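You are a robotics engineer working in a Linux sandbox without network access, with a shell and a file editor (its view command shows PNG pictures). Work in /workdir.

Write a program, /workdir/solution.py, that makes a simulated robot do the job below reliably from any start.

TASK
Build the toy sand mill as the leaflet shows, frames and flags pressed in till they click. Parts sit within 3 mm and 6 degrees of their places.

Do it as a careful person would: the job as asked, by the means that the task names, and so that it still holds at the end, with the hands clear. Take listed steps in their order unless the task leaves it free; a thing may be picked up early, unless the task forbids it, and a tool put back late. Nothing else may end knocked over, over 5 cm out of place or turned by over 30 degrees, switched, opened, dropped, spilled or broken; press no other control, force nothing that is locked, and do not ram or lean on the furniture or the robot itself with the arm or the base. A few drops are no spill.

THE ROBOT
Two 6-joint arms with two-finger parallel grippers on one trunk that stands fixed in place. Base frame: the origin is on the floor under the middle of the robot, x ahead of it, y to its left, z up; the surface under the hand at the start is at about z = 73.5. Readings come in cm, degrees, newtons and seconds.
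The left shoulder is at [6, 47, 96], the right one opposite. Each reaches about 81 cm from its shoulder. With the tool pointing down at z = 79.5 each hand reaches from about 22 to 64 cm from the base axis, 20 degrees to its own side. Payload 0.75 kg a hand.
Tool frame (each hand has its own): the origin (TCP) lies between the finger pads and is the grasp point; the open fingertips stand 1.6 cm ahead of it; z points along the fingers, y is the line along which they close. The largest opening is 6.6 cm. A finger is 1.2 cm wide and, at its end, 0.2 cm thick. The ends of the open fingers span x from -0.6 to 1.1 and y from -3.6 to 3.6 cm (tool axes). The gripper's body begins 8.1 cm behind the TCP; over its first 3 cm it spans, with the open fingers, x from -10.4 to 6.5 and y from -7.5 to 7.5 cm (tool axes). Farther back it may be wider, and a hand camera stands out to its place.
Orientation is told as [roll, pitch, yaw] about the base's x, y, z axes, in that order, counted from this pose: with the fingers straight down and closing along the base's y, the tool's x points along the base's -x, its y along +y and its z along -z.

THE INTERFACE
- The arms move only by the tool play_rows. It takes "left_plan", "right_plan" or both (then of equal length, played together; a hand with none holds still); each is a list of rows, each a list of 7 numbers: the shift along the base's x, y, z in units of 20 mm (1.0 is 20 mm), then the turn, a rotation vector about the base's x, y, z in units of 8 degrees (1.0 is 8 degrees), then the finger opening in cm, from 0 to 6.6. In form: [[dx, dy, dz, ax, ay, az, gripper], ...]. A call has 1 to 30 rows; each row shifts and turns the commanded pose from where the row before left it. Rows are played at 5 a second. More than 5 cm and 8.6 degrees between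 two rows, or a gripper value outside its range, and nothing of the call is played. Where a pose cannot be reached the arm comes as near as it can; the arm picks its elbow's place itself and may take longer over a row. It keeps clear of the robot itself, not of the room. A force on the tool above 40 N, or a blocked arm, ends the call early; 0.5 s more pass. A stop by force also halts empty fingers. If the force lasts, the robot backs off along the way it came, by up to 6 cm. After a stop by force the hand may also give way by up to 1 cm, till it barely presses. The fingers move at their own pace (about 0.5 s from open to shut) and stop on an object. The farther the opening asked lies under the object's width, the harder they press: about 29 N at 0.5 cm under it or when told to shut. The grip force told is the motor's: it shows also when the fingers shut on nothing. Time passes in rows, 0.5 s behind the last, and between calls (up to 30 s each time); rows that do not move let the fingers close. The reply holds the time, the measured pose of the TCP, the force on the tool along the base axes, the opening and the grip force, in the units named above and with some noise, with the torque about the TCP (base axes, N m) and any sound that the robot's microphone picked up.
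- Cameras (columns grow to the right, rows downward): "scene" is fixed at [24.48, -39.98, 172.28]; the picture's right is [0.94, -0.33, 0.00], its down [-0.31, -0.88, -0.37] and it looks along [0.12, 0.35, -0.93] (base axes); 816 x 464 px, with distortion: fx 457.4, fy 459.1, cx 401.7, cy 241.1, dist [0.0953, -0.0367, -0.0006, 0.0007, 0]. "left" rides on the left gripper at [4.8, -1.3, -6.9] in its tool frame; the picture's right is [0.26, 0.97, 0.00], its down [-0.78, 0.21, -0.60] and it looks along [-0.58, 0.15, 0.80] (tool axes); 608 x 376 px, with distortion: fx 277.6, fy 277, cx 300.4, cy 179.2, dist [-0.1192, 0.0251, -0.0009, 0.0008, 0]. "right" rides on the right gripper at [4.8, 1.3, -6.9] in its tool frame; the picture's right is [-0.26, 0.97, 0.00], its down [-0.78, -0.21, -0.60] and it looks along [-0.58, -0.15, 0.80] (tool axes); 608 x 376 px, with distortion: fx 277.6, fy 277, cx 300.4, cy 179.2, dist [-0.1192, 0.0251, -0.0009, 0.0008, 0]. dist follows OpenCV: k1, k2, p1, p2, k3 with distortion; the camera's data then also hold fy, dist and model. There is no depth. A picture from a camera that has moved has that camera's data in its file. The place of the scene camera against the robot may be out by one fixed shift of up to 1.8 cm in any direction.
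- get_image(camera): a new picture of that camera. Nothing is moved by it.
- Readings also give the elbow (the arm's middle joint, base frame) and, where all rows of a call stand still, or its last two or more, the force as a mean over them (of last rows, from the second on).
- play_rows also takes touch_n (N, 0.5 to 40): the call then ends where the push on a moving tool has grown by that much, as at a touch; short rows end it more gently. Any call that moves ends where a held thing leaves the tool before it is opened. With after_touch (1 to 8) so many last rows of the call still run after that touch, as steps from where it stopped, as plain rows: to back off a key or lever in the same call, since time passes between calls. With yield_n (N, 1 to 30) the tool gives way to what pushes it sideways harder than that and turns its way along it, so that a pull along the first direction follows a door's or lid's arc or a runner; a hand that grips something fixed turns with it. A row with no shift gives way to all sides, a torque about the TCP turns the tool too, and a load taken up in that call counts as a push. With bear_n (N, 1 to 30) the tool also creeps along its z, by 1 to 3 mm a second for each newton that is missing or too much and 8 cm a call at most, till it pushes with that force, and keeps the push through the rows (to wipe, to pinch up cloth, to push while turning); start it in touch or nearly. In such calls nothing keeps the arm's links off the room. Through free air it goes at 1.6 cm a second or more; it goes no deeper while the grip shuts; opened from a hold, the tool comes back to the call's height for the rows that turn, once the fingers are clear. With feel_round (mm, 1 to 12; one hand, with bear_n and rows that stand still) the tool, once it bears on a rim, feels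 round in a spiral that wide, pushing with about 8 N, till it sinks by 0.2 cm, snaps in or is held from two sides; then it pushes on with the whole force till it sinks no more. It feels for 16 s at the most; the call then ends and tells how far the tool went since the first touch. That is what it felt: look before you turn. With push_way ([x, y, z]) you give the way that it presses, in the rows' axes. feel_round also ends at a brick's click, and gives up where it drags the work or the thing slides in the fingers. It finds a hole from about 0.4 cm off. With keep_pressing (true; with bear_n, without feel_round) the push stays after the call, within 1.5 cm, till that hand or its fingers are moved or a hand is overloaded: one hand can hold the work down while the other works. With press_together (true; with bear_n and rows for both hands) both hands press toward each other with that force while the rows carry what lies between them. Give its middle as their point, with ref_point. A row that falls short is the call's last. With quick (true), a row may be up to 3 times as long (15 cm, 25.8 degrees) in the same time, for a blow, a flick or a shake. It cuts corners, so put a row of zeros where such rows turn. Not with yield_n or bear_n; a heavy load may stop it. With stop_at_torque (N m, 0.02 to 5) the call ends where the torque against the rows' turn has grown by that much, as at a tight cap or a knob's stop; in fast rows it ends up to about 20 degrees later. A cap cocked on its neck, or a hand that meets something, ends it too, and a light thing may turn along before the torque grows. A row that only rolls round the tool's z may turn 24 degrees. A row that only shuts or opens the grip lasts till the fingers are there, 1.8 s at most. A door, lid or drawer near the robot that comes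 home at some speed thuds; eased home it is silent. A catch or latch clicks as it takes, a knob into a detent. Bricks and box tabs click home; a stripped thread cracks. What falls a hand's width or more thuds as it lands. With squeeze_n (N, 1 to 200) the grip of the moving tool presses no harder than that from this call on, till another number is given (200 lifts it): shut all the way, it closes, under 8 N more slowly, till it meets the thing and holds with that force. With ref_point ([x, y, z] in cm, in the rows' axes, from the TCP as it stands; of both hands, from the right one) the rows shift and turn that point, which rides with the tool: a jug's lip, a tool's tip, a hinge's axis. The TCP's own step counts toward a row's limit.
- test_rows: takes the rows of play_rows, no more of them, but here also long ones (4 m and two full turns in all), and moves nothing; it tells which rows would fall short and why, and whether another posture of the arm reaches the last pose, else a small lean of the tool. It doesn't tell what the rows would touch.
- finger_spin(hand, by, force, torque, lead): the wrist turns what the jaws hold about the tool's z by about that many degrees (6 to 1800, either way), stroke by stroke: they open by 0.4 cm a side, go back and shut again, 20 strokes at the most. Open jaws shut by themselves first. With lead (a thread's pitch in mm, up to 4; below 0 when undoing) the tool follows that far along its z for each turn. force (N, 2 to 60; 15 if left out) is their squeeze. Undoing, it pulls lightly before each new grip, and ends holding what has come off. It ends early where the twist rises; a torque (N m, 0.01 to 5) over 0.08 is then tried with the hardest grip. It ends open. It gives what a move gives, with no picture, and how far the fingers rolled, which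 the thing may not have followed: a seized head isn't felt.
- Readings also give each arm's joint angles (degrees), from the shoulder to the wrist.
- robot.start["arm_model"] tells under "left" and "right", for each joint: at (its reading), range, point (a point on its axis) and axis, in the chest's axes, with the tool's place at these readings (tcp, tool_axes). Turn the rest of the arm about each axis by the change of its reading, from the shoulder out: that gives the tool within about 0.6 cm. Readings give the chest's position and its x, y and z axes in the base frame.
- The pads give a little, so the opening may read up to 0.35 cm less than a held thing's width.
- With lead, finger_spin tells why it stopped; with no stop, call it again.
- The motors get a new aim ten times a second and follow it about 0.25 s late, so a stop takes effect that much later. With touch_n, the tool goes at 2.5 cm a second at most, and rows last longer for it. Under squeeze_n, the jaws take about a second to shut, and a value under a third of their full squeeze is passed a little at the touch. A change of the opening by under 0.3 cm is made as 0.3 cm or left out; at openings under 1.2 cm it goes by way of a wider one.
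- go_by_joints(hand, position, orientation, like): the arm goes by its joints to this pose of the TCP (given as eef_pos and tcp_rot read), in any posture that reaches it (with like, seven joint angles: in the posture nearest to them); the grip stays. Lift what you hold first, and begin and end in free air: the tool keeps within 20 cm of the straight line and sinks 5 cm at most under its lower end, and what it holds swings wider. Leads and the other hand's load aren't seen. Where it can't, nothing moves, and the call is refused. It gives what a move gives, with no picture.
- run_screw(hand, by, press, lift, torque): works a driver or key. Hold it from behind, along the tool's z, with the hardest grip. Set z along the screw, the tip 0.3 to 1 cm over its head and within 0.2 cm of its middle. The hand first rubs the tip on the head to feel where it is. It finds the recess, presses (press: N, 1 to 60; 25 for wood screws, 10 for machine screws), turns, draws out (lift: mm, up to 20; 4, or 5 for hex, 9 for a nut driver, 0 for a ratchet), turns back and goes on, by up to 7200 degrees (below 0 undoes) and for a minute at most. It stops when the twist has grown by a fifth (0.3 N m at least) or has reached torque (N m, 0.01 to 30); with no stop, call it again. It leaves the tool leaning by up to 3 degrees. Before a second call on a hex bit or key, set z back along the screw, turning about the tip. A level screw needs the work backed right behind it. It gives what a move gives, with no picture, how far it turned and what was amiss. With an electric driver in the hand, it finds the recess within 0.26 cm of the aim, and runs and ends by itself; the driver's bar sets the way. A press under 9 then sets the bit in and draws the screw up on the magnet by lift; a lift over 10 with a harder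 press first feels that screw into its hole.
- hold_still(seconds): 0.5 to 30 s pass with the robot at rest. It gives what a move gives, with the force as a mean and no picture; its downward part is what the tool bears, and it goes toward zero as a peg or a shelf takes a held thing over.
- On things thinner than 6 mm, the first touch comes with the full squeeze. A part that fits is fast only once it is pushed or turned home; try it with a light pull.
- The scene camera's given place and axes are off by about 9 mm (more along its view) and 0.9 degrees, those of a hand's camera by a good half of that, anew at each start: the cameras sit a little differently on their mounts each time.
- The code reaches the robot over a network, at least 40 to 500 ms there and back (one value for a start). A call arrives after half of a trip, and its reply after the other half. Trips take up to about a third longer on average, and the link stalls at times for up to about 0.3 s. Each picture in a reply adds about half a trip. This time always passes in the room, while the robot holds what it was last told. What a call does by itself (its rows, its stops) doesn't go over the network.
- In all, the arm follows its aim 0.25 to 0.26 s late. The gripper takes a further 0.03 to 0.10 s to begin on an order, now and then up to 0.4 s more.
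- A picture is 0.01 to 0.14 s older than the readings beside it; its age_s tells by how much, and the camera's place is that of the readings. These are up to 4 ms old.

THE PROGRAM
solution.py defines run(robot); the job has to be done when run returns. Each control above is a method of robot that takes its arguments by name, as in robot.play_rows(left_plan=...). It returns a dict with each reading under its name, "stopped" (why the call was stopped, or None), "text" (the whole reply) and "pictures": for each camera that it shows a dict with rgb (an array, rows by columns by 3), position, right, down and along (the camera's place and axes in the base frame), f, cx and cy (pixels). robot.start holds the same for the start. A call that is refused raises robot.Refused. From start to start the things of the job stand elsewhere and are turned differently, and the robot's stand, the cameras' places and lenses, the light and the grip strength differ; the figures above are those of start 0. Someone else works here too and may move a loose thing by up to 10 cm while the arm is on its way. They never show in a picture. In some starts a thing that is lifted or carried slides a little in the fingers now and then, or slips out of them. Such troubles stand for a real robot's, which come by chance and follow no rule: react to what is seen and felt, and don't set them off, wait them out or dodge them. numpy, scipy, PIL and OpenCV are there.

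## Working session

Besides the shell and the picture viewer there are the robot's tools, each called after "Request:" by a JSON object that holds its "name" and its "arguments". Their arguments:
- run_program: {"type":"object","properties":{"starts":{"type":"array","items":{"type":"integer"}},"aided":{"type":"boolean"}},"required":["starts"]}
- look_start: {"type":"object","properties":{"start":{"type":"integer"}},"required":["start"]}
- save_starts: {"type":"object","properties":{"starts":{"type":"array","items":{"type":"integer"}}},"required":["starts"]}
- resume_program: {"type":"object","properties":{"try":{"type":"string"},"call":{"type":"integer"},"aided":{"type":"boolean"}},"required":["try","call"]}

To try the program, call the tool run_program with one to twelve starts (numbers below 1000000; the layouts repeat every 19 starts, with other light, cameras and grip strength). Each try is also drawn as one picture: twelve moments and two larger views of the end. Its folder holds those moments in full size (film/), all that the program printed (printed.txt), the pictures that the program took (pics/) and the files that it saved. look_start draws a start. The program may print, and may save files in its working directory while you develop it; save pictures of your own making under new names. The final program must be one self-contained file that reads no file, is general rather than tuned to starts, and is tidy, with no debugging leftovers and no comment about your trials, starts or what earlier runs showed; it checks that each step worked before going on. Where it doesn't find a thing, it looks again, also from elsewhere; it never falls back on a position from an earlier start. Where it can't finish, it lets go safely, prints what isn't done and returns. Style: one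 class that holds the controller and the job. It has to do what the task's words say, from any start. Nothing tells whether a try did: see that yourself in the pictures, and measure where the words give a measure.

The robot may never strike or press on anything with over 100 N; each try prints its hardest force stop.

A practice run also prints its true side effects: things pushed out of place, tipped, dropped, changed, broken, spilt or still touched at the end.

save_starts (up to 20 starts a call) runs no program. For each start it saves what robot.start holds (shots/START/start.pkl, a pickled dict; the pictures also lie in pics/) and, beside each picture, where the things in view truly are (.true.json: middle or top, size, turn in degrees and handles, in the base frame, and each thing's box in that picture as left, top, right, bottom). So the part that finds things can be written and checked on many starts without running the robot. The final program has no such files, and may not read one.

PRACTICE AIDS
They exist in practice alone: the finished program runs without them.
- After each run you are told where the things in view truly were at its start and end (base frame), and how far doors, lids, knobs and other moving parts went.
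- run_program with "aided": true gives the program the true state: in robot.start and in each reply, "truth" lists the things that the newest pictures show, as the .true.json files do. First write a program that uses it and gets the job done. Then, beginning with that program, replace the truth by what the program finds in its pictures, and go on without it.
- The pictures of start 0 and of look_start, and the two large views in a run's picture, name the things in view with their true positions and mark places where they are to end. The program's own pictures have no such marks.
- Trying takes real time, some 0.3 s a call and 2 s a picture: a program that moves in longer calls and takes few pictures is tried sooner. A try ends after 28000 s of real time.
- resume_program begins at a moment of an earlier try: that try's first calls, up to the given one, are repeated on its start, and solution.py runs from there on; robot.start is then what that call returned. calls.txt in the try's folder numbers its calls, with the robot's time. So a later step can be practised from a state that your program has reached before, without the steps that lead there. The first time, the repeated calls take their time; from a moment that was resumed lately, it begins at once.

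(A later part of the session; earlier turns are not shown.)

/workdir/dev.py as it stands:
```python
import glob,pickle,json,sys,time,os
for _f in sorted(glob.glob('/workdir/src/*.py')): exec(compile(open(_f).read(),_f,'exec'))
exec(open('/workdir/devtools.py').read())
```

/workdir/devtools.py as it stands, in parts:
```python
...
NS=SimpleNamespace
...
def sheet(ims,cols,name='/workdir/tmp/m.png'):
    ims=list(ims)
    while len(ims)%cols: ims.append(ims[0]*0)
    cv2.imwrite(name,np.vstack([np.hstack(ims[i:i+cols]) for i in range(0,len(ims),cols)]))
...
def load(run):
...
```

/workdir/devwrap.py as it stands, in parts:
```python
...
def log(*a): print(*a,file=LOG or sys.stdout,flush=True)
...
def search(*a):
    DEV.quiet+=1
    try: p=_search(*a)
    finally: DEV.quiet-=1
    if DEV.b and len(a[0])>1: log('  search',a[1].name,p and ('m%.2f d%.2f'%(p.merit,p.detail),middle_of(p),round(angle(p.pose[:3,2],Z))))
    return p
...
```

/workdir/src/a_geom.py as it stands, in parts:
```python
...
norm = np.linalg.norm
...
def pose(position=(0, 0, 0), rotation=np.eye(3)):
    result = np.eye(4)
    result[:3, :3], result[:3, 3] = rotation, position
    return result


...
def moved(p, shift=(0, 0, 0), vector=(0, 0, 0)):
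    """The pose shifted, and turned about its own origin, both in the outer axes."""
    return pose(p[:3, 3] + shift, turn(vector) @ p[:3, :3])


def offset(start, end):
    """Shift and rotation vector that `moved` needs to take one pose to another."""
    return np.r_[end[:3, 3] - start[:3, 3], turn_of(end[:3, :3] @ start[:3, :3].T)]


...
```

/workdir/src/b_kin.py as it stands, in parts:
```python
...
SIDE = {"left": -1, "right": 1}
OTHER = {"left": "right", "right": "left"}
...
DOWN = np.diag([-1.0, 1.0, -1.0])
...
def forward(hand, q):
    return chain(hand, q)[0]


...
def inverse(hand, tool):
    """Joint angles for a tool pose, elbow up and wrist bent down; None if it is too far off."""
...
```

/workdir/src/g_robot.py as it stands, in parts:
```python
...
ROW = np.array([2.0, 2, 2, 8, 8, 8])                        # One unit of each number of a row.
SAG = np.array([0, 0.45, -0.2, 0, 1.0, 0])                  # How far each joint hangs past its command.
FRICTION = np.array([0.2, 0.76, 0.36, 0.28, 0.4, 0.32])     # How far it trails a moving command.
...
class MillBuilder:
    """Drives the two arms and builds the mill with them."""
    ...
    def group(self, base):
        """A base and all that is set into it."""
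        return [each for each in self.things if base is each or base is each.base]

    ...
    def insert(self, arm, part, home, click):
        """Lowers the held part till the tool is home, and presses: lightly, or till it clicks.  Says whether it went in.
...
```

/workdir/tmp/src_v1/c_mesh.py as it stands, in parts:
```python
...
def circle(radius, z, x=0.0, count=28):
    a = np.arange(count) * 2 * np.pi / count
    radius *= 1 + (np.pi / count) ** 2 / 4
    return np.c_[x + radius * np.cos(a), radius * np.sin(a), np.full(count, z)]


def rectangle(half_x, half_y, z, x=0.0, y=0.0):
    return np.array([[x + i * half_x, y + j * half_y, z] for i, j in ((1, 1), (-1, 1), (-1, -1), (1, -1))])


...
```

```bash
cd /workdir && cat > tmp/mv.py <<'E'
# when did things move (truth), other than while held: python tmp/mv.py RUN [name] [from to]
import sys; sys.path.insert(0,'/workdir')
from dev import *
R=load(sys.argv[1]); last={}; name=sys.argv[2] if len(sys.argv)>2 else ''
lo,hi=(int(sys.argv[3]),int(sys.argv[4])) if len(sys.argv)>4 else (0,1e9)
for i,(n,kw,o) in enumerate(R):
    for t in o.get('truth') or []:
        if name not in t['name']: continue
        L=last.setdefault(t['name'],[]); v=np.r_[t['centre'],t['tilt']/10]
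        if not any(norm(v-x)<0.25 for x in L):
            if lo<=i<=hi: print(i,n,'t%.0f'%o.get('time',0),t['name'],t['centre'],t['yaw'],t['tilt'])
            L.append(v); L[:]=L[-(3 if 'frame' in t['name'] or 'flag' in t['name'] else 1):]
E
python tmp/mv.py 014_start0 'red frame'; python - <<'E'
import sys; sys.path.insert(0,'/workdir')
from dev import *
R=load('014_start0'); print([(i,r[0],len(r[2].get('truth') or [])) for i,r in enumerate(R)][88:110])
E
for s in 5 15; do sed -n '/^STEP 2 /,/^STEP 3 /p' runs/014_start$s/log.txt | grep -v '^    nudge' | cut -c1-150 | head -50; done
```

```text
0 start t0 tall red frame [53.0, 27.2, 79.6] -90.0 0
0 start t0 tall red frame [53.0, 15.6, 79.6] -90.0 0
91 play_rows t158 tall red frame [53.1, 17.2, 79.5] -90.0 21
102 play_rows t171 tall red frame [53.0, 27.3, 81.9] -90.0 1
105 play_rows t181 tall red frame [36.3, -6.3, 81.9] -46.0 0
109 play_rows t186 tall red frame [37.1, -6.4, 80.9] -46.0 0
109 play_rows t186 tall red frame [53.1, 17.2, 79.5] -90.0 20
112 play_rows t188 tall red frame [37.6, -6.6, 80.3] -46.0 1
113 play_rows t189 tall red frame [37.9, -7.0, 80.3] -46.0 1
114 play_rows t190 tall red frame [38.1, -6.8, 80.1] -46.0 1
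114 play_rows t190 tall red frame [53.1, 17.2, 79.5] -90.0 20
117 play_rows t194 tall red frame [38.1, -6.9, 79.7] -46.0 1
118 play_rows t195 tall red frame [38.2, -7.0, 79.4] -46.0 1
120 play_rows t197 tall red frame [38.1, -6.9, 79.1] -46.0 2
120 play_rows t197 tall red frame [53.1, 17.2, 79.5] -90.0 20
[(88, 'play_rows', 16), (89, 'get_image', 16), (90, 'get_image', 16), (91, 'play_rows', 16), (92, 'get_image', 16), (93, 'play_rows', 16), (94, 'get_image', 16), (95, 'play_rows', 16), (96, 'play_rows', 16), (97, 'play_rows', 16), (98, 'play_rows', 16), (99, 'play_rows', 16), (100, 'play_rows', 16), (101, 'play_rows', 16), (102, 'play_rows', 16), (103, 'get_image', 16), (104, 'play_rows', 16), (105, 'play_rows', 16), (106, 'play_rows', 16), (107, 'get_image', 16), (108, 'get_image', 16), (109, 'play_rows', 16)]
STEP 2 red frame [123 t187 cpu66]
 plan [123 t187 cpu67] red frame [45.26 10.53 79.4 ] left [45.2 10.3 82.7] yaw-94 tilt5 roll-0 w 4.4 direct
  travel [124 t191 cpu67] l [42.6 13.8 89.3] yaw-64 tilt-0 roll0 q [ 42.  31.  75.   0.  73. -21.] err 0.6 0.6
  fit#18 red frame  s0.51 n66 [-0.14  0.15  0.08 -0.06  0.28 -0.19] | views [0.51]
  fit#19 red frame  s0.52 n67 [-0.14  0.15  0.07 -0.05  0.27 -0.15] | views [0.52]
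  travel [126 t193 cpu68] l [44.5 10.7 87.3] yaw-94 tilt5 roll-0 q [ 42.  38.  69.   4.  70. -54.] err 0.2 0.4
  fit#20 red frame  s0.63 n195 [ 0.05  0.06  0.05  0.12 -0.26 -0.02] | views [0.52 0.7 ]
  fit#21 red frame held s0.82 n115 [-0.2  -0.07 -0.09  0.36 -0.06  0.4 ] | views [0.82]
  travel [136 t206 cpu68] l [32.9 -2.2 85.8] yaw-45 tilt2 roll0 q [62. 47. 55. -1. 75. 17.] err 0.3 0.7
  travel [137 t208 cpu68] r [ 30.6 -17.3  82.3] yaw90 tilt40 roll0 q [  34.   16.  132.   78.   32. -124.] err 0.2 0.7
  fit#22 red frame held s0.89 n185 [ 0.01 -0.   -0.01 -0.02  0.08 -0.17] | base s0.93 [-0.11 -0.07  0.16  0.56  0.74  0.14] | views [0.89 0.93]
  fit#23 red frame held s0.89 n189 [ 0.01 -0.   -0.01  0.01  0.04 -0.07] | base s0.98 [ 0.   -0.01 -0.   -0.12  0.13  0.04] | views [0.93 0.94]
     at [0.14 0.21 1.08]
     at [ 0.05 -0.17  1.02]
     at [ 0.02 -0.16  1.02]
     at [ 0.02 -0.16  1.02]
   creep [147 t215 cpu69] 4 [-0.02 -0.86 -0.09] [ 0.03  0.07  0.03  0.89  0.49 -0.11]
     at [ 0.08 -0.24  0.92]
     at [ 0.08 -0.28  0.38]
     at [ 0.06 -0.22 -0.01]
   push [150 t218 cpu69] [-0. -0. -3.] [-0.02  0.06 -0.01 -0.    0.   -0.02] [2.5, -3.8, 10.2] w 4.29
     at [ 0.01 -0.23 -0.02]
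   push [151 t220 cpu69] [-0. -0. -8.] [-0.08  0.04 -0.02  0.07 -0.07 -0.11] [1.8, -3.9, 12.7] w 4.29
     at [-0.28 -0.19 -0.18]
   push [152 t221 cpu69] [ -0.  -0. -12.] [-0.35  0.02 -0.19  0.5   0.07 -0.5 ] [-3.1, 3.9, 17.5] w 4.29
     at [-0.4  -0.11 -0.25]
   push [153 t222 cpu69] [ -0.  -0. -16.] [-0.47  0.06 -0.26  0.71  0.13 -0.59] [-4.9, 7.0, 20.5] w 4.29
     at [-0.39 -0.15 -0.21]
   push [154 t223 cpu69] [0. 0. 0.] [ 0.02 -0.05  0.04  0.07  0.07  0.01] [0.0, -1.4, 0.3] w 4.29
  insert [154 t223 cpu69] False False
  fit#24 red frame held s0.88 n175 [-0.36  0.22 -0.12 -2.21 -3.5  -0.4 ] | base s0.98 [ 0.05 -0.18  0.   -0.03 -0.09 -0.08] | views [0.92 0.93]
  fit#25 red frame held s0.87 n163 [-0.01  0.01  0.01 -0.03 -0.05 -0.04] | base s0.95 [-0.03 -0.02  0.   -0.16  0.02 -0.08] | views [0.88 0.94]
     at [ 0.22 -0.05  1.03]
     at [ 0.18 -0.1   1.08]
     at [ 0.   -0.18  1.06]
     at [-0.01 -0.19  1.05]
   creep [167 t234 cpu70] 4 [-0.14 -0.7  -0.23] [ 0.06  0.1  -0.    1.52  0.95 -0.11]
     at [ 0.07 -0.35  0.91]
     at [-0.06 -0.32  0.31]
     at [-0.08 -0.27 -0.01]
   push [170 t237 cpu70] [-0. -0. -3.] [-0.02  0.05 -0.01 -0.    0.   -0.02] [0.4, 1.0, 8.3] w 4.29
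     at [-0.09 -0.27 -0.02]
   push [171 t239 cpu70] [-0. -0. -8.] [-0.05  0.06 -0.02 -0.15 -0.13 -0.03] [-3.7, 4.8, 12.7] w 4.29
     at [-0.12 -0.25 -0.06]
   push [172 t240 cpu70] [ -0.  -0. -12.] [-0.1   0.05 -0.06  0.13 -0.28 -0.12] [-0.8, -0.5, 17.7] w 4.29
     at [-0.36 -0.27 -0.22]
   push [173 t241 cpu70] [ -0.  -0. -16.] [-0.31  0.01 -0.22  0.21 -0.07 -0.42] [5.3, -11.1, 23.1] w 4.32
     at [-0.25 -0.47  0.12]
   push [174 t242 cpu70] [0. 0. 0.] [ 0.08 -0.15  0.34 -0.36 -0.21  0.2 ] [-7.2, 14.2, -2.0] w 4.32
  insert [174 t242 cpu70] False False
STEP 2 red frame [232 t372 cpu77]
 plan [232 t372 cpu77] red frame [53.81 20.64 79.5 ] left [53.8 20.3 82.8] yaw-90 tilt0 roll-0 w 4.4 direct
  travel [233 t376 cpu77] l [50.7 23.5 88.9] yaw-60 tilt-0 roll0 q [ 27.  35.  71.  -0.  74. -32.] err 0.7 0.7
  fit#31 red frame  s0.71 n94 [-0.11  0.12  0.15  0.42  0.17  0.66] | views [0.71]
  fit#32 red frame  s0.71 n94 [-0.11  0.12  0.15  0.41  0.15  0.57] | views [0.71]
  travel [235 t379 cpu78] l [53.  20.8 87.3] yaw-89 tilt-0 roll-0 q [ 29.  43.  60.  -0.  78. -60.] err 0.4 0.9
  fit#33 red frame  s0.70 n211 [ 0.05  0.01  0.06 -0.04 -0.3   0.06] | views [0.71 0.69]
  fit#34 red frame held s0.80 n91 [-0.07 -0.13  0.01  0.12  0.07  0.37] | views [0.8]
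  travel [248 t398 cpu78] l [31.8 -0.9 85.5] yaw-44 tilt-0 roll0 q [62. 44. 60.  0. 75. 17.] err 0.2 0.7
  travel [249 t399 cpu78] r [ 20.2 -11.9  87. ] yaw45 tilt30 roll0 q [ 76.   3. 132. -41.  23.  66.] err 0.3 0.5
  fit#35 red frame held s0.84 n172 [ 0.01  0.   -0.03 -0.05 -0.06  0.06] | base s0.99 [-0.03 -0.02  0.02 -0.04 -0.11 -0.12] | views [0.94 0.94]
  fit#36 red frame held s0.78 n155 [ 0.01  0.   -0.   -0.01  0.07  0.11] | base s0.98 [-0.04  0.02 -0.01 -0.13  0.03  0.01] | views [0.9  0.93]
     at [-0.08 -0.19  1.07]
     at [ 0.06 -0.15  1.07]
     at [ 0.09 -0.14  1.07]
     at [ 0.1  -0.15  1.06]
   creep [260 t409 cpu79] 4 [ 0.64 -0.38 -0.12] [-0.04  0.05 -0.01  0.85  0.47 -0.04]
     at [ 0.19 -0.31  0.9 ]
     at [ 0.23 -0.36  0.89]
  insert [262 t412 cpu79] False False
  fit#37 red frame held s0.84 n169 [ 0.04 -0.   -0.01  0.02  0.38  0.06] | base s0.99 [ 0.05 -0.02  0.    0.02  0.02 -0.  ] | views [0.91 0.95]
  fit#38 red frame held s0.81 n163 [-0.01 -0.    0.01  0.05  0.   -0.18] | base s0.98 [-0.02 -0.    0.03  0.06 -0.04 -0.02] | views [0.9  0.93]
     at [-0.09 -0.05  1.25]
     at [ 0.06 -0.22  1.11]
     at [ 0.23 -0.16  1.11]
     at [ 0.25 -0.18  1.08]
   creep [274 t422 cpu79] 4 [ 0.56 -0.34 -0.28] [-0.19  0.08 -0.03  0.49  0.33  0.03]
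     at [ 0.26 -0.21  0.86]
     at [ 0.34 -0.29  0.85]
  insert [276 t425 cpu79] False False
  fit#39 red frame held s0.85 n177 [ 0.14 -0.   -0.02  0.04  1.23  0.22] | base s0.99 [ 0.01  0.01 -0.02 -0.08  0.03  0.05] | views [0.93 0.95]
  fit#40 red frame held s0.84 n173 [-0.01 -0.    0.02  0.04  0.01 -0.17] | base s0.99 [ 0.   -0.04 -0.    0.03  0.03 -0.01] | views [0.92 0.94]
     at [-0.23  0.04  1.02]
     at [0.19 0.02 1.19]
     at [0.2  0.03 1.03]
     at [ 0.23 -0.1   0.96]
   creep [288 t436 cpu80] 4 [ 0.69 -0.39 -0.36] [-0.18  0.    0.09 -0.33 -0.06  0.11]
     at [ 0.23 -0.17  0.88]
     at [ 0.38 -0.37  0.87]
  insert [290 t439 cpu80] False False
  fit#41 red frame held s0.83 n172 [ 0.16 -0.01 -0.02  0.05  1.41  0.17] | base s0.99 [0.01 0.03 0.01 0.02 0.04 0.02] | views [0.91 0.94]
  fit#42 red frame held s0.84 n174 [-0.01 -0.    0.01  0.02 -0.06 -0.02] | base s0.99 [-0.02  0.   -0.03  0.05  0.03  0.01] | views [0.93 0.94]
     at [-0.25 -0.15  1.34]
     at [-0.11  0.09  0.86]
     at [ 0.14 -0.1   0.9 ]
     at [ 0.13 -0.08  0.94]
   creep [304 t452 cpu81] 4 [ 0.42  0.04 -0.72] [-0.08 -0.02  0.11  0.26 -0.02 -0.35]
     at [ 0.15 -0.11  0.74]
     at [ 0.21 -0.16  0.28]
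     at [ 0.19 -0.16  0.07]
```

```bash
cd /workdir && cat > tmp/ins.py <<'E'
# insertion traces in (outward, tangential, up): python tmp/ins.py RUNGLOB
import sys,re,glob,numpy as np
def vec(l): return np.array(re.search(r'\[([^\]]*)\]',l).group(1).split(),float)
rows=[]
for f in sorted(glob.glob(f'/workdir/runs/{sys.argv[1]}/log.txt')):
    tr=[];sink=[];mode=0
    for l in open(f):
        if l.startswith(' plan'): name=re.search(r'\] ([a-z ]+) \[',l).group(1); hand='l' if ' left ' in l else 'r'; via='via' in l
        elif l.startswith('  travel') and '] %s ['%hand in l: p=vec(l.split('] %s '%hand)[1]); q=vec(l.split(' q ')[1])
        elif l.startswith('     at'): (sink if mode else tr).append(vec(l))
        elif l.startswith('   creep'): mode=1; e0=vec(l.split(']',1)[1])
        elif l.startswith('  insert') or l.startswith('MISHAP'):
            if mode and sink:
                o=p[:2]-(6,47 if hand=='l' else -47); o/=np.linalg.norm(o); M=np.array([[o[0],o[1],0],[-o[1],o[0],0],[0,0,1]])
                F=lambda v:'%3d %3d %3d'%tuple(np.round(100*(M@v)))
                rows.append((name+'*'*via,'%s %s q3=%4d %s e0 %s | %s || %s'%(f.split('start')[1].split('/')[0].rjust(2),hand,q[3],'ok  ' if '] True' in l else 'MISS',F(e0),' |'.join(F(v) for v in tr[-1:]),' |'.join(F(v) for v in sink[:3]+sink[-1:]))))
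            tr=[];sink=[];mode=0
for n,r in sorted(rows,key=lambda r:r[0]):
    if len(sys.argv)<3 or any(a in n for a in sys.argv[2:]): print(n[:8].ljust(8),r)
E
python tmp/ins.py '014*'
```

```text
Traceback (most recent call last):
  File "/workdir/tmp/ins.py", line 9, in <module>
    elif l.startswith('  travel') and '] %s ['%hand in l: p=vec(l.split('] %s '%hand)[1]); q=vec(l.split(' q ')[1])
                                               ^^^^
NameError: name 'hand' is not defined
```

```bash
cd /workdir && sed -i 's/^    tr=\[\];sink=\[\];mode=0$/    tr=[];sink=[];mode=0;hand="x"/' tmp/ins.py && python tmp/ins.py '014*' | grep -v '^basin'
```

```text
cup       0 l q3=   2 ok   e0  61  58 -47 |  17   3  69 ||   4   5  30 | 10   5  15 | 15   4  10 | 16   5   6
cup      15 l q3=   5 ok   e0  67 -41 -23 |  17  -1  69 ||  16  -2  35 | 27   1   9 | 20   6   2 | 14   2   2
cup      15 l q3=  -5 ok   e0  66 -43 -25 |  16  -1  62 ||   8  -8  35 | 12 -12   3 | 21  -8   1 | 21  -9   1
cup      15 l q3=  -5 ok   e0  74 -45 -16 |  16  -1  65 ||   9  -4  36 | 12  -9   0 | 22  -6   0 | 21  -6   0
cup      15 l q3=   7 ok   e0  58 -36 -17 |  17 -13  57 ||   9  -5  36 | 16  -4   7 | 17  -5  -2 | 15  -7  -2
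cup      15 l q3=   5 ok   e0  54 -34 -21 |  13  -5  62 ||   8  -3  46 | 10  -3   4 | 12  -3  -1 |  8  -3  -1
cup      16 l q3=  -1 ok   e0  59  41 -25 |   1   4  53 ||  18   5  68 | 16   1  45 | 18   2  12 | 17   0  13
cup       4 l q3=  -7 ok   e0  50  21 -25 |  25   7  66 ||  31   5  56 | 33   4  51 | 27   7   4 | 23   5   6
cup       5 r q3=  19 ok   e0  66  55 -12 |  23   2  65 ||  29   1  56 | 29   1  27 | 26  -1  12 | 21   0   3
cup       9 l q3=   7 ok   e0  64  49 -17 |  25   8  62 ||  28  10  59 | 31  11  42 | 25  12   4 | 27  12  13
flag     15 r q3= -82 MISS e0  63 -35   8 |   4  -3 108 ||  21  -3  76 | 53  -8  77 | 53  -8  77
flag     15 r q3= -82 MISS e0  64 -36  -2 |  13  -5 113 ||  23  -3  76 | 52  -6  80 | 52  -6  80
flag     15 r q3= -82 MISS e0  53 -46 -13 |   6   2 112 ||  27   5  79 | 54   5  79 | 54   5  79
flag     15 r q3= -82 ok   e0  48 -41 -16 |   4  -1 109 ||  22  -4  74 | 33  -3  18 | 38  -7   2 | 30  -6  -9
flag     16 r q3= -58 ok   e0  74  33 -25 |  23   0 101 ||  19  -5  74 | 22  -1  27 | 25   1   3 | 26   0   2
flag     16 r q3= -90 MISS e0  53 -48  -1 |  18  -3 110 ||  30  -3  78 | 58  -4  79 | 58  -4  79
flag     16 r q3= -90 MISS e0  77 -33  13 |   4   3 102 ||  26   4  72 | 53   4  72 | 53   4  72
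flag     16 r q3= -90 MISS e0  65 -48  10 |   9   0  96 ||  26  -9  77 | 58 -12  80 | 58 -12  80
flag     16 r q3= -90 MISS e0  72 -51  12 |   1   0 104 ||  29   1  80 | 59   3  79 | 59   3  79
flag     16 r q3= -90 MISS e0  72 -40   3 |   4  -2 101 ||  22  -1  81 | 54   3  81 | 54   3  81
flag     16 r q3= -90 ok   e0  69 -40  22 |  11  -3 111 ||  22   0  66 | 30   1  11 | 18   5  -6 |  6   4 -10
flag      4 r q3=  32 ok   e0  35 -24 -27 |  10  -8 104 ||  15 -10  79 | 32 -10  39 | 32  -7  11 | 26   0   0
flag      4 r q3=  34 ok   e0  38 -43 -29 |  16 -14 104 ||  17  -6  94 | 40  -4  43 | 30  -5  13 | 30   6   5
flag      5 r q3= -36 MISS e0  42  40 -16 |   3  12 107 ||  13   3  85 | 45  -2  89 | 45  -2  89
flag      5 r q3= -36 MISS e0  43  32 -23 |  12  12 102 ||  21   8  91 | 43   1  89 | 43   1  89
flag      5 r q3= -36 MISS e0  36  33 -24 |  11  13 103 ||  17  17  91 | 38  12  90 | 38  12  90
flag      5 r q3= -36 MISS e0  35  42 -15 |  13   8 102 ||  14   8  95 | 41   5  96 | 41   5  96
flag      5 r q3= -36 MISS e0  54  45 -19 |  11   7  99 ||  16  12  91 | 36   6  94 | 36   6  94
flag      5 r q3= -36 ok   e0  42  40 -21 |   9   9 102 ||  14  14  81 | 27  16  44 | 25  10  13 | 21   8   2
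flag      5 r q3= -58 MISS e0  80  48 -18 |  10  11 111 ||  33   6  90 | 64   3  87 | 64   3  87
flag      5 r q3= -58 ok   e0  40  30 -21 |  10   3 112 ||  16   3  68 | 32  -1  18 | 29  -2  14 | -2  -2   5
flag      9 r q3=  30 MISS e0  37 -23 -19 |  15 -11 112 ||  32 -18  93 | 61 -21  88 | 61 -21  88
flag      9 r q3=  30 ok   e0  42 -30   0 |   4   1 103 ||   8 -13  66 | 28 -16  15 | 18 -10   8 |  2  -4  -5
flag      9 r q3=  34 ok   e0  37 -36 -11 |   6  -1 102 ||  13  -6  74 | 30 -10  24 | 34 -10  13 | 26  -6   3
flag*     4 r q3=  46 ok   e0  56  34 -14 |  24   7 104 ||  14  11  70 | 12  11   9 | 15   8   5 | 14   7   2
flag*     5 r q3=  16 ok   e0  49  34 -17 |  21   2  99 ||  19   3  85 | 20   3  37 | 22   2  16 | 22   3  16
flag*     9 r q3=  24 ok   e0  52  41 -18 |  14   3 109 ||   9   4  54 | 17   6  30 | 22   7  28 | 18   7  33
flag*     9 r q3=  40 ok   e0  74  49 -31 |  20  11 105 ||  17  12  81 | 16  11  26 | 15   7   9 | 16   8  11
flag*     9 r q3=  64 ok   e0  66  37 -24 |  15   4 101 ||  13   2  52 | 14   4   5 | 13   8  -9 | 12   8  -7
flag*     9 r q3= -71 ok   e0  63  30   4 |  13   5 100 ||  25   6  92 | 21   2  20 | 30   1  11 | 31   1  14
funnel   15 r q3=  -1 ok   e0  45 -10 -18 |  13  -8 130 ||  25  -9 108 | 26  -1  64 | 50  -4  41 | 31   0   7
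funnel   16 r q3=   0 ok   e0  62 -38 -17 |   7  -4 130 ||  12  -7 100 | 34  -2  75 | 49  -2  43 | 40   1   5
funnel    4 r q3=  -1 ok   e0  63 -26 -25 |  12  -8 130 ||  11  -8 110 | 31  -7  92 | 48 -10  52 | 40  -7   6
funnel    5 r q3=   2 ok   e0  53  36 -18 |   7   6 127 ||  13   9 102 | 26   5  48 | 45   5  18 | 29   4   6
funnel    9 r q3=  19 ok   e0  55 -57 -19 |  11  -1 124 ||  18  -6 103 | 40  -9  73 | 49 -13  20 | 33  -7   0
green de 15 l q3=  -1 ok   e0  42  29 -18 |   7   4 111 ||   3  -3  84 | 30  -2  44 | 27   2  10 | 28   0  11
green de 16 l q3=  -3 ok   e0  60  42 -42 |  13   8 101 ||  17   5  79 | 29   5  36 | 29   3  10 | 27   2  36
green de  4 l q3=  -3 ok   e0  54  17 -19 |  10   1 110 ||  10  11  78 | 23   5  16 | 20   7   0 | 11   5  11
green de  5 l q3=  -3 ok   e0  50 -44 -20 |  12  -7  91 ||  16  -8  87 | 29  -9  56 | 22  -4   5 | 23  -4   6
green de  9 l q3=  -1 ok   e0  56  25 -11 |  11   4 102 ||  28   4 102 | 34   4  41 | 36   5   6 | 29   7  20
orange f 15 l q3=  -4 MISS e0  53  57 -59 |  26   3 112 ||  41   4  94 | 63   8  92 | 63   8  92
orange f 15 l q3=  -4 MISS e0  30  45 -61 |  15   2 109 ||  27   4  88 | 42   2  64 | 42   2  64
orange f 15 l q3=  -4 ok   e0  59  43 -24 |   2   3  83 ||  20   2  77 | 30   1  48 | 26  -1  10 | 24  -6   1
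orange f 15 l q3=  -2 ok   e0  57  44 -12 |   6  11  85 ||  20  12  73 | 34  11  39 | 33  13   6 | 19   2  -1
orange f 16 l q3=  -6 ok   e0  27  22 -64 |  -1   8  25 ||   4   9  17 | 17   7  18 | 17   7  16 | -2   6   7
orange f 16 l q3=   1 ok   e0  34  23  -7 |   9  -2  99 ||  23   6  64 | 43   6  14 | 50   8  10 | 44   4   0
orange f  4 l q3=  -4 ok   e0  64  42   1 |  -2   7  56 ||   8   6  48 | 23   5  48 | 27   3  10 | 31   3  17
orange f  4 l q3=  -5 ok   e0  49  21 -19 |   9   0 106 ||  12  -2  64 | 39  -1  27 | 43   1  12 | 23   0   7
orange f  5 l q3=  -8 MISS e0  69 -36 -14 |  14  -4 108 ||  30  -3  97 | 54  -3  96 | 54  -3  96
orange f  5 l q3=  -8 ok   e0  19 -47 -89 |   1 -11  85 ||   7  -8  49 | 16  -7  17 |  7  -6  17 |-27  -9   6
orange f  5 l q3=  -1 ok   e0  56 -54 -22 |  10  -6 108 ||  21  -5  76 | 35  -8  60 | 30  -8  11 | 23  -8  21
orange f  9 l q3=  -6 MISS e0  43  28 -12 | -17   6  84 ||  15   5 120 | 15   5 120
orange f  9 l q3=  -6 ok   e0   7  25 -77 |   0   1 138 ||  18   6 103 | 27   7  59 | 25   5  12 |  6   6   1
orange f  9 l q3=  -3 ok   e0  29  30 -31 |   6   0 100 ||  11   9  60 | 31   5  16 | 30   5  11 | 13   3   2
purple w 15 r q3=  -3 ok   e0  29 -29 -30 |  23  -5 431 ||  38  -3 413 | 49  -6 351 | 79 -10 321 |  6   3  12
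purple w 16 r q3=  -1 ok   e0  47 -43 -46 |   8 -12 434 ||  15 -11 391 | 40  -8 363 | 59  -9 296 |-14  -7   9
purple w  4 r q3=  -4 ok   e0  51 -31 -15 |  -4 -12 399 ||  17 -15 378 | 33 -14 320 | 51 -16 278 |-23  -1  21
purple w  5 r q3=  -3 ok   e0  47  43 -47 |  21   7 439 ||  28   9 390 | 50   7 346 | 72   6 308 |  2   4  15
purple w  9 r q3=   0 ok   e0  47 -49 -41 |  13   1 437 ||  29  -2 408 | 52  -5 357 | 58  -9 326 |-11   6  16
red fram  0 l q3=  -7 ok   e0  53  27 -15 |  13  -1 107 ||  16   2  65 | 31   1  30 | 27  -1  13 |  0  -4   3
red fram 15 l q3=  -3 ok   e0  50  38  -5 |  17  11 106 ||  20  11  85 | 16   8  22 | 25   7  15 | 18   8   5
red fram 15 l q3=   0 MISS e0  64  38 -12 |  18   2 106 ||  36   2  90 | 43   3  89 | 43   3  89
red fram 15 l q3=   0 MISS e0  56  33 -28 |  28  13 108 ||  31  13  86 | 42  16  85 | 42  16  85
red fram 15 l q3=   0 MISS e0  67  42 -36 |  20  16  96 ||  26  12  88 | 51  16  87 | 51  16  87
red fram 15 l q3=   0 ok   e0  16  39 -72 |  13   8  94 ||  17   8  74 | 24  11  28 | 23   9   7 | -8   3  -3
red fram 16 l q3=  -9 ok   e0  52  54 -14 |   7   0 105 ||  25  -2  74 | 21   2  14 | 28   2   7 | 19   4   3
red fram 16 l q3=  -1 ok   e0  62  33  -2 |  18   4 104 ||  32   8  97 | 22   4  27 | 24   7   9 | 10  -3  -4
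red fram  4 l q3=  -5 ok   e0  50  36  -9 |   9  -2 100 ||  25  -3  94 | 28   1  37 | 20   5   7 | 27   3  19
red fram  4 l q3=   0 ok   e0  62  17 -12 |  18   6 109 ||   7  11  51 | 37  11  39 | 33  12   9 | 31  11  29
red fram  5 l q3= -10 ok   e0  58 -42 -10 |  15  -3  98 ||  13  -3  76 | 20  -7  44 | 14  -4   8 |  5  -4   0
red fram  5 l q3=  -1 MISS e0  74 -43  -9 |  15  -6 102 ||  25  -4  92 | 28  -6  38 | 22  -5  -1 | -6 -41 -21
red fram  5 l q3=  -1 MISS e0  55 -46 -23 |  16 -10 105 ||  34 -11  91 | 25 -21  31 | 20 -20  -1 | 29 -44  12
red fram  5 l q3=  -1 MISS e0  36 -49  -9 |  15 -10  96 ||  14  -9  76 | 27 -14  51 | 22 -14   0 |  1 -32 -11
red fram  5 l q3=  -1 MISS e0  29 -33 -50 |  18   2 105 ||  34  -1  86 | 35 -11  43 | 32  -7   0 | 15 -19   9
red fram  5 l q3=  -1 MISS e0  43 -22 -57 |  13   2 105 ||  31   1  88 | 17 -10  15 | 19 -13   1 | 15 -15  50
red fram  5 l q3=  -1 MISS e0  28 -44 -27 |  12   4  98 ||  16  -6  96 | 31 -17  54 |  5 -11 -54 |-17  -8 -59
red fram  5 l q3=  -1 ok   e0  83 -36  -4 |  17  -4 104 ||  10   1  70 | 14   8  10 | 21   4   7 |  6   4  12
red fram  5 l q3=   1 ok   e0  55 -17 -49 |  11  -5  87 ||   8  -8  59 | 25  -6  57 | 16  -5   7 | 10  -7   0
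red fram  9 l q3=  -5 ok   e0  63  25 -40 |  13   4 102 ||  24   4  85 | 32  -1  42 | 24   4   7 | 19   3  -4
red fram  9 l q3=   0 ok   e0  68  28  -8 |  13  10  98 ||   6  11  60 | 14   9  11 | 21   8   3 | -5   5  -6
sieve    15 r q3=   0 ok   e0  57 -28 -12 |   4  -1  97 ||  14  -3  56 | 28  -2  16 | 35   0   0 | 36   0   0
sieve    16 r q3=   2 ok   e0  59 -44 -20 |   2  -2  93 ||  15 -10  58 | 31 -12  12 | 40  -7   2 | 40  -8   3
sieve     4 r q3=   0 ok   e0  70 -23 -23 |   5  -4  72 ||  14  -6  40 | 22  -4  14 | 17  -8   2 | 13  -9   6
sieve     5 r q3=   1 ok   e0  59  38 -18 |   8   7  98 ||  16   7  74 | 40   6  40 | 30   0  -2 | 29  -1   0
sieve     9 r q3=   0 ok   e0  49 -36 -23 |   4   1  69 ||   7   1  54 | 20  -2  47 | 13   1   0 | 11   2   1
white de 15 l q3=  -4 ok   e0  44   9 -10 |   4  -3  84 ||   9  -5  58 | 22  -6  28 | 18   1   5 | 19  -2   7
white de 16 l q3=  -5 ok   e0  50  43 -34 |   3   3 107 ||   9   6  67 | 25   5  29 | 30  -1   6 | 14  -1  12
white de  4 l q3= -10 MISS e0  38  34 -19 |  12  16 105 ||  31  11 103 | 51  13 103 | 51  13 103
white de  4 l q3= -10 ok   e0  19  46 -69 |   2   3  98 ||  13   2  63 | 31   0  34 | 34  -1  12 | 35  -1  13
white de  5 l q3=  -4 MISS e0  34 -40 -33 |  10  -5 111 ||  23  -7  94 | 40  -6  89 | 40  -6  89
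white de  5 l q3=  -4 MISS e0  29 -37 -56 |  19  -7 110 ||  28 -12  86 | 46 -15  79 | 46 -15  79
white de  5 l q3=  -4 MISS e0  20 -41 -117 |   2   9 108 ||   9   9 103 | 32   9  96 | 32   9  96
white de  5 l q3=  -4 ok   e0  29 -23 -79 |   6  -4  88 ||  12  -2  81 | 20  -7  30 |  8  -2   2 |  4   0   3
white de  9 l q3=  -2 ok   e0  33  37 -23 |   5  -2 102 ||  10  -1  87 | 28   1  19 | 28   1   4 |  9   0  10
yellow w 15 r q3=  -1 ok   e0  66 -29 -18 |  13  -6 518 ||  15  -4 478 | 13  -8 414 | 24  -9 368 | -3   5   2
yellow w 16 r q3= -91 ok   e0  91 -26  -3 |  19  -3 518 ||  30  -2 492 | 36   0 441 | 41  -2 390 |-43  -3 -19
yellow w  4 r q3=  -3 ok   e0  57 -30 -22 |  16  -9 516 ||  22  -8 499 | 26  -5 424 | 40  -6 388 | -5   0  -4
yellow w  5 r q3=  -2 ok   e0  40  49 -37 |  10   2 505 ||   8   2 469 | 26   6 434 | 38   5 396 | -6  -4   3
yellow w  9 r q3=   4 ok   e0  56 -37 -16 |   0  -8 508 ||  24  -9 493 | 38  -9 457 | 48  -9 413 |-17  -1   8
```

```bash
cd /workdir && cat > tmp/jd.py <<'E'
# joint data of runs -> tmp/jd.pkl
import sys; sys.path.insert(0,'/workdir')
from dev import *
out=[]
for d in sorted(sum((glob.glob(f'/workdir/runs/{a}') for a in sys.argv[1:]),[])):
    R=load(d); T=MillBuilder.told_tool
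    cmd={h:pose(T(R[0][2],h)[:3,3],DOWN) for h in SIDE}; prev=R[0][2]; ok={h:True for h in SIDE}
    for i,(n,kw,o) in enumerate(R[1:],1):
        if n=='go_by_joints':
            cmd[kw['hand']]=pose(kw['position'],Rotation.from_euler('xyz',kw['orientation'],degrees=True).as_matrix()@DOWN)
        if n=='play_rows':
            h='left' if 'left_plan' in kw else 'right'; c0=cmd[h]; C=[]
            for r in kw[h+'_plan']:
                s=np.array(r[:6])*ROW; cmd[h]=moved(cmd[h],s[:3],s[3:]); C.append(inverse(h,cmd[h]))
            if not o['stopped'] and all(c is not None for c in C) and inverse(h,c0) is not None:
                out.append(NS(run=d.split('/')[-1],i=i,h=h,c0=inverse(h,c0),C=np.array(C),c1=C[-1],q0=inverse(h,T(prev,h)),q1=inverse(h,T(o,h)),t0=prev['time'],t1=o['time'],rot=norm(offset(c0,cmd[h])[3:]),w=o[h+'_width'],grip=kw[h+'_plan'][-1][6],F=np.array(o[h+'_wrist_force']),
                   oq0=inverse(OTHER[h],T(prev,OTHER[h])),oq1=inverse(OTHER[h],T(o,OTHER[h])),oc=inverse(OTHER[h],cmd[OTHER[h]])))
        if 'left_eef_pos' in o: prev=o
pickle.dump(out,open('/workdir/tmp/jd.pkl','wb')); print(len(out))
E
python tmp/jd.py '014*'; cat > tmp/pl.py <<'E'
import cv2,numpy as np
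def scatter(x,y,xr,yr,title='',c=None,size=(430,330),grid=(1,.5)):
    W,H=size; im=np.full((H,W,3),255,np.uint8)
    fx=lambda v:int((v-xr[0])/(xr[1]-xr[0])*W); fy=lambda v:int(H-(v-yr[0])/(yr[1]-yr[0])*H)
    for g in np.arange(np.ceil(xr[0]/grid[0])*grid[0],xr[1],grid[0]): cv2.line(im,(fx(g),0),(fx(g),H),(120,)*3 if abs(g)<1e-9 else (225,)*3); cv2.putText(im,'%g'%round(g,2),(fx(g),H-3),0,.33,(0,0,0))
    for g in np.arange(np.ceil(yr[0]/grid[1])*grid[1],yr[1],grid[1]): cv2.line(im,(0,fy(g)),(W,fy(g)),(120,)*3 if abs(g)<1e-9 else (225,)*3); cv2.putText(im,'%g'%round(g,2),(0,fy(g)),0,.33,(0,0,0))
    P=[(200,0,0),(0,0,220),(0,150,0),(0,150,220),(180,0,180),(150,150,0),(0,0,0)]
    for k,(a,b) in enumerate(zip(x,y)): cv2.circle(im,(fx(np.clip(a,*xr)),fy(np.clip(b,*yr))),1,P[int(c[k])%7] if c is not None else P[0],-1)
    cv2.putText(im,title,(30,15),0,.5,(0,0,0)); cv2.rectangle(im,(0,0),(W-1,H-1),(0,0,0)); return im
E
cat > tmp/j1.py <<'E'
import sys; sys.path.insert(0,'/workdir'); sys.path.insert(0,'/workdir/tmp')
from dev import *
from pl import *
D=pickle.load(open('tmp/jd.pkl','rb'))
D=[d for d in D if len(d.C)<6]
ims=[scatter([(d.c1-d.q0)[j] for d in D],[(d.c1-d.q1)[j] for d in D],(-4,4),(-2.5,1.5),'joint %d lag vs demand'%j,[0 if d.grip>0 else 1 if d.rot<1e-3 else 2 for d in D]) for j in range(6)]
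sheet(ims,3)
E
python tmp/j1.py
```

```text
2785
```

View /workdir/tmp/m.png

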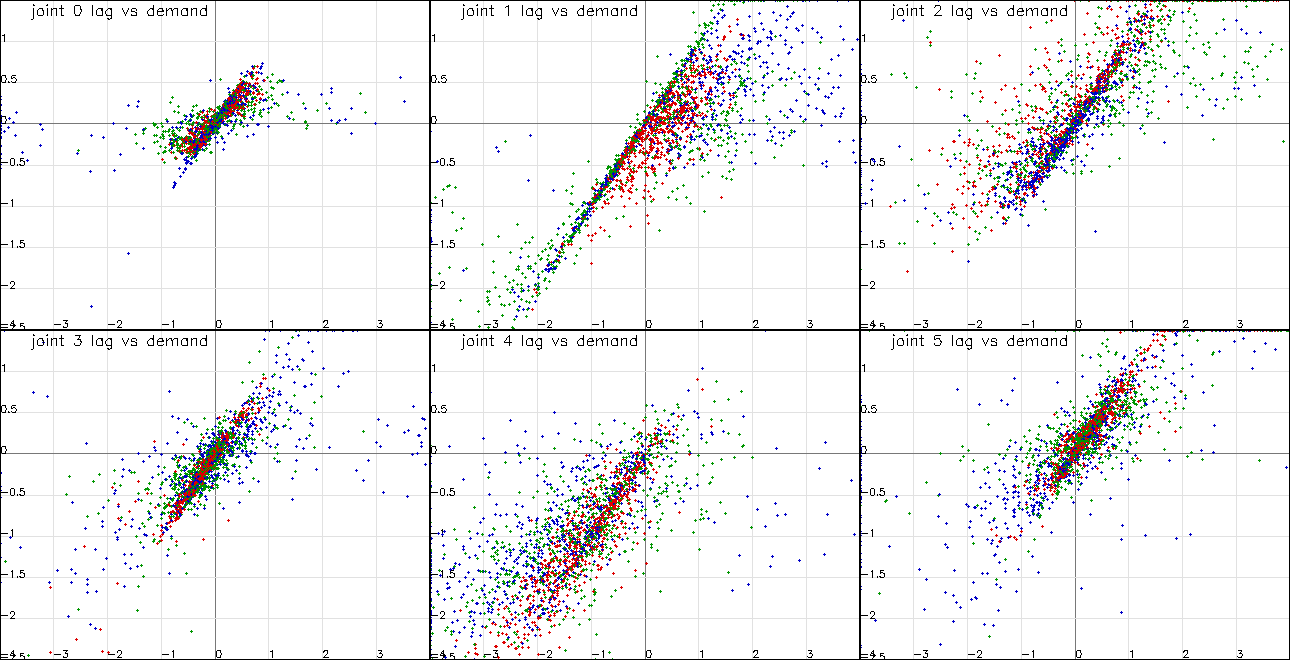

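```bash
cd /workdir && cat > tmp/j2.py <<'E'
import sys; sys.path.insert(0,'/workdir'); sys.path.insert(0,'/workdir/tmp')
from dev import *
from pl import *
D=pickle.load(open('tmp/jd.pkl','rb')); runs=sorted({d.run for d in D})
D=[d for d in D if len(d.C)>=4 and norm(d.C[-1]-d.C[-3])>5]
E=np.array([offset(forward(d.h,d.q1-SAG+FRICTION*np.tanh((d.C[-1]-d.C[-2])/.15)),forward(d.h,d.c1)) for d in D])
c=[runs.index(d.run) for d in D]; L=np.array([d.h=='left' for d in D]); i=np.array([d.i for d in D]); c=np.array(c)
ims=[scatter(i[m],E[m,j],(0,900),(-1.2,1.2) if j<3 else (-2.5,2.5),'%s cart %d'%(n,j),c[m],(320,250),(200,.5)) for m,n in((L,'L'),(~L,'R')) for j in range(6)]
sheet(ims,4)
E
python tmp/j2.py; cat tmp/jt.py; sed -n 110,122p runs/014_start0/calls.txt | cut -c1-260
```

```text
from vf import *
def joints(run):
    R=load(run); out=[]
    cmd={h:pose(MillBuilder.told_tool(R[0][2],h)[:3,3],DOWN) for h in SIDE}; q={h:inverse(h,MillBuilder.told_tool(R[0][2],h)) for h in SIDE}; t=0
    for n,c in enumerate(R):
        if c[0]!='play_rows': continue
        for h in SIDE:
            new=inverse(h,MillBuilder.told_tool(c[2],h))
            if h+'_plan' in c[1]:
                C=[inverse(h,cmd[h])]
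                for row in c[1][h+'_plan']:
                    cmd[h]=moved(cmd[h],*(np.array(row[:6])*ROW).reshape(2,3)); C.append(inverse(h,cmd[h]))
                out.append(NS(n=n,h=h,C=np.array(C),q0=q[h],q=new,r=c[2],dt=c[2]['time']-t))
            q[h]=new
        t=c[2]['time']
    return out
if __name__=='__main__':
    for o in joints(sys.argv[1]):
        if int(sys.argv[2])<=o.n<int(sys.argv[3]): print(o.n,o.h[0],len(o.C)-1,'%.1f'%o.dt,' '.join('%5.2f %5.2f %5.2f |'%x for x in zip(o.C[-1]-o.C[0],o.q-o.q0,o.C[-1]-o.q)))
110 186.4 s get_image
111 186.6 s get_image
112 187.9 s play_rows
113 189.0 s play_rows
114 190.0 s play_rows
115 191.1 s play_rows
116 192.2 s play_rows
117 193.5 s play_rows
118 194.8 s play_rows
119 196.0 s play_rows
120 197.3 s play_rows
121 198.6 s play_rows
122 199.9 s play_rows
```

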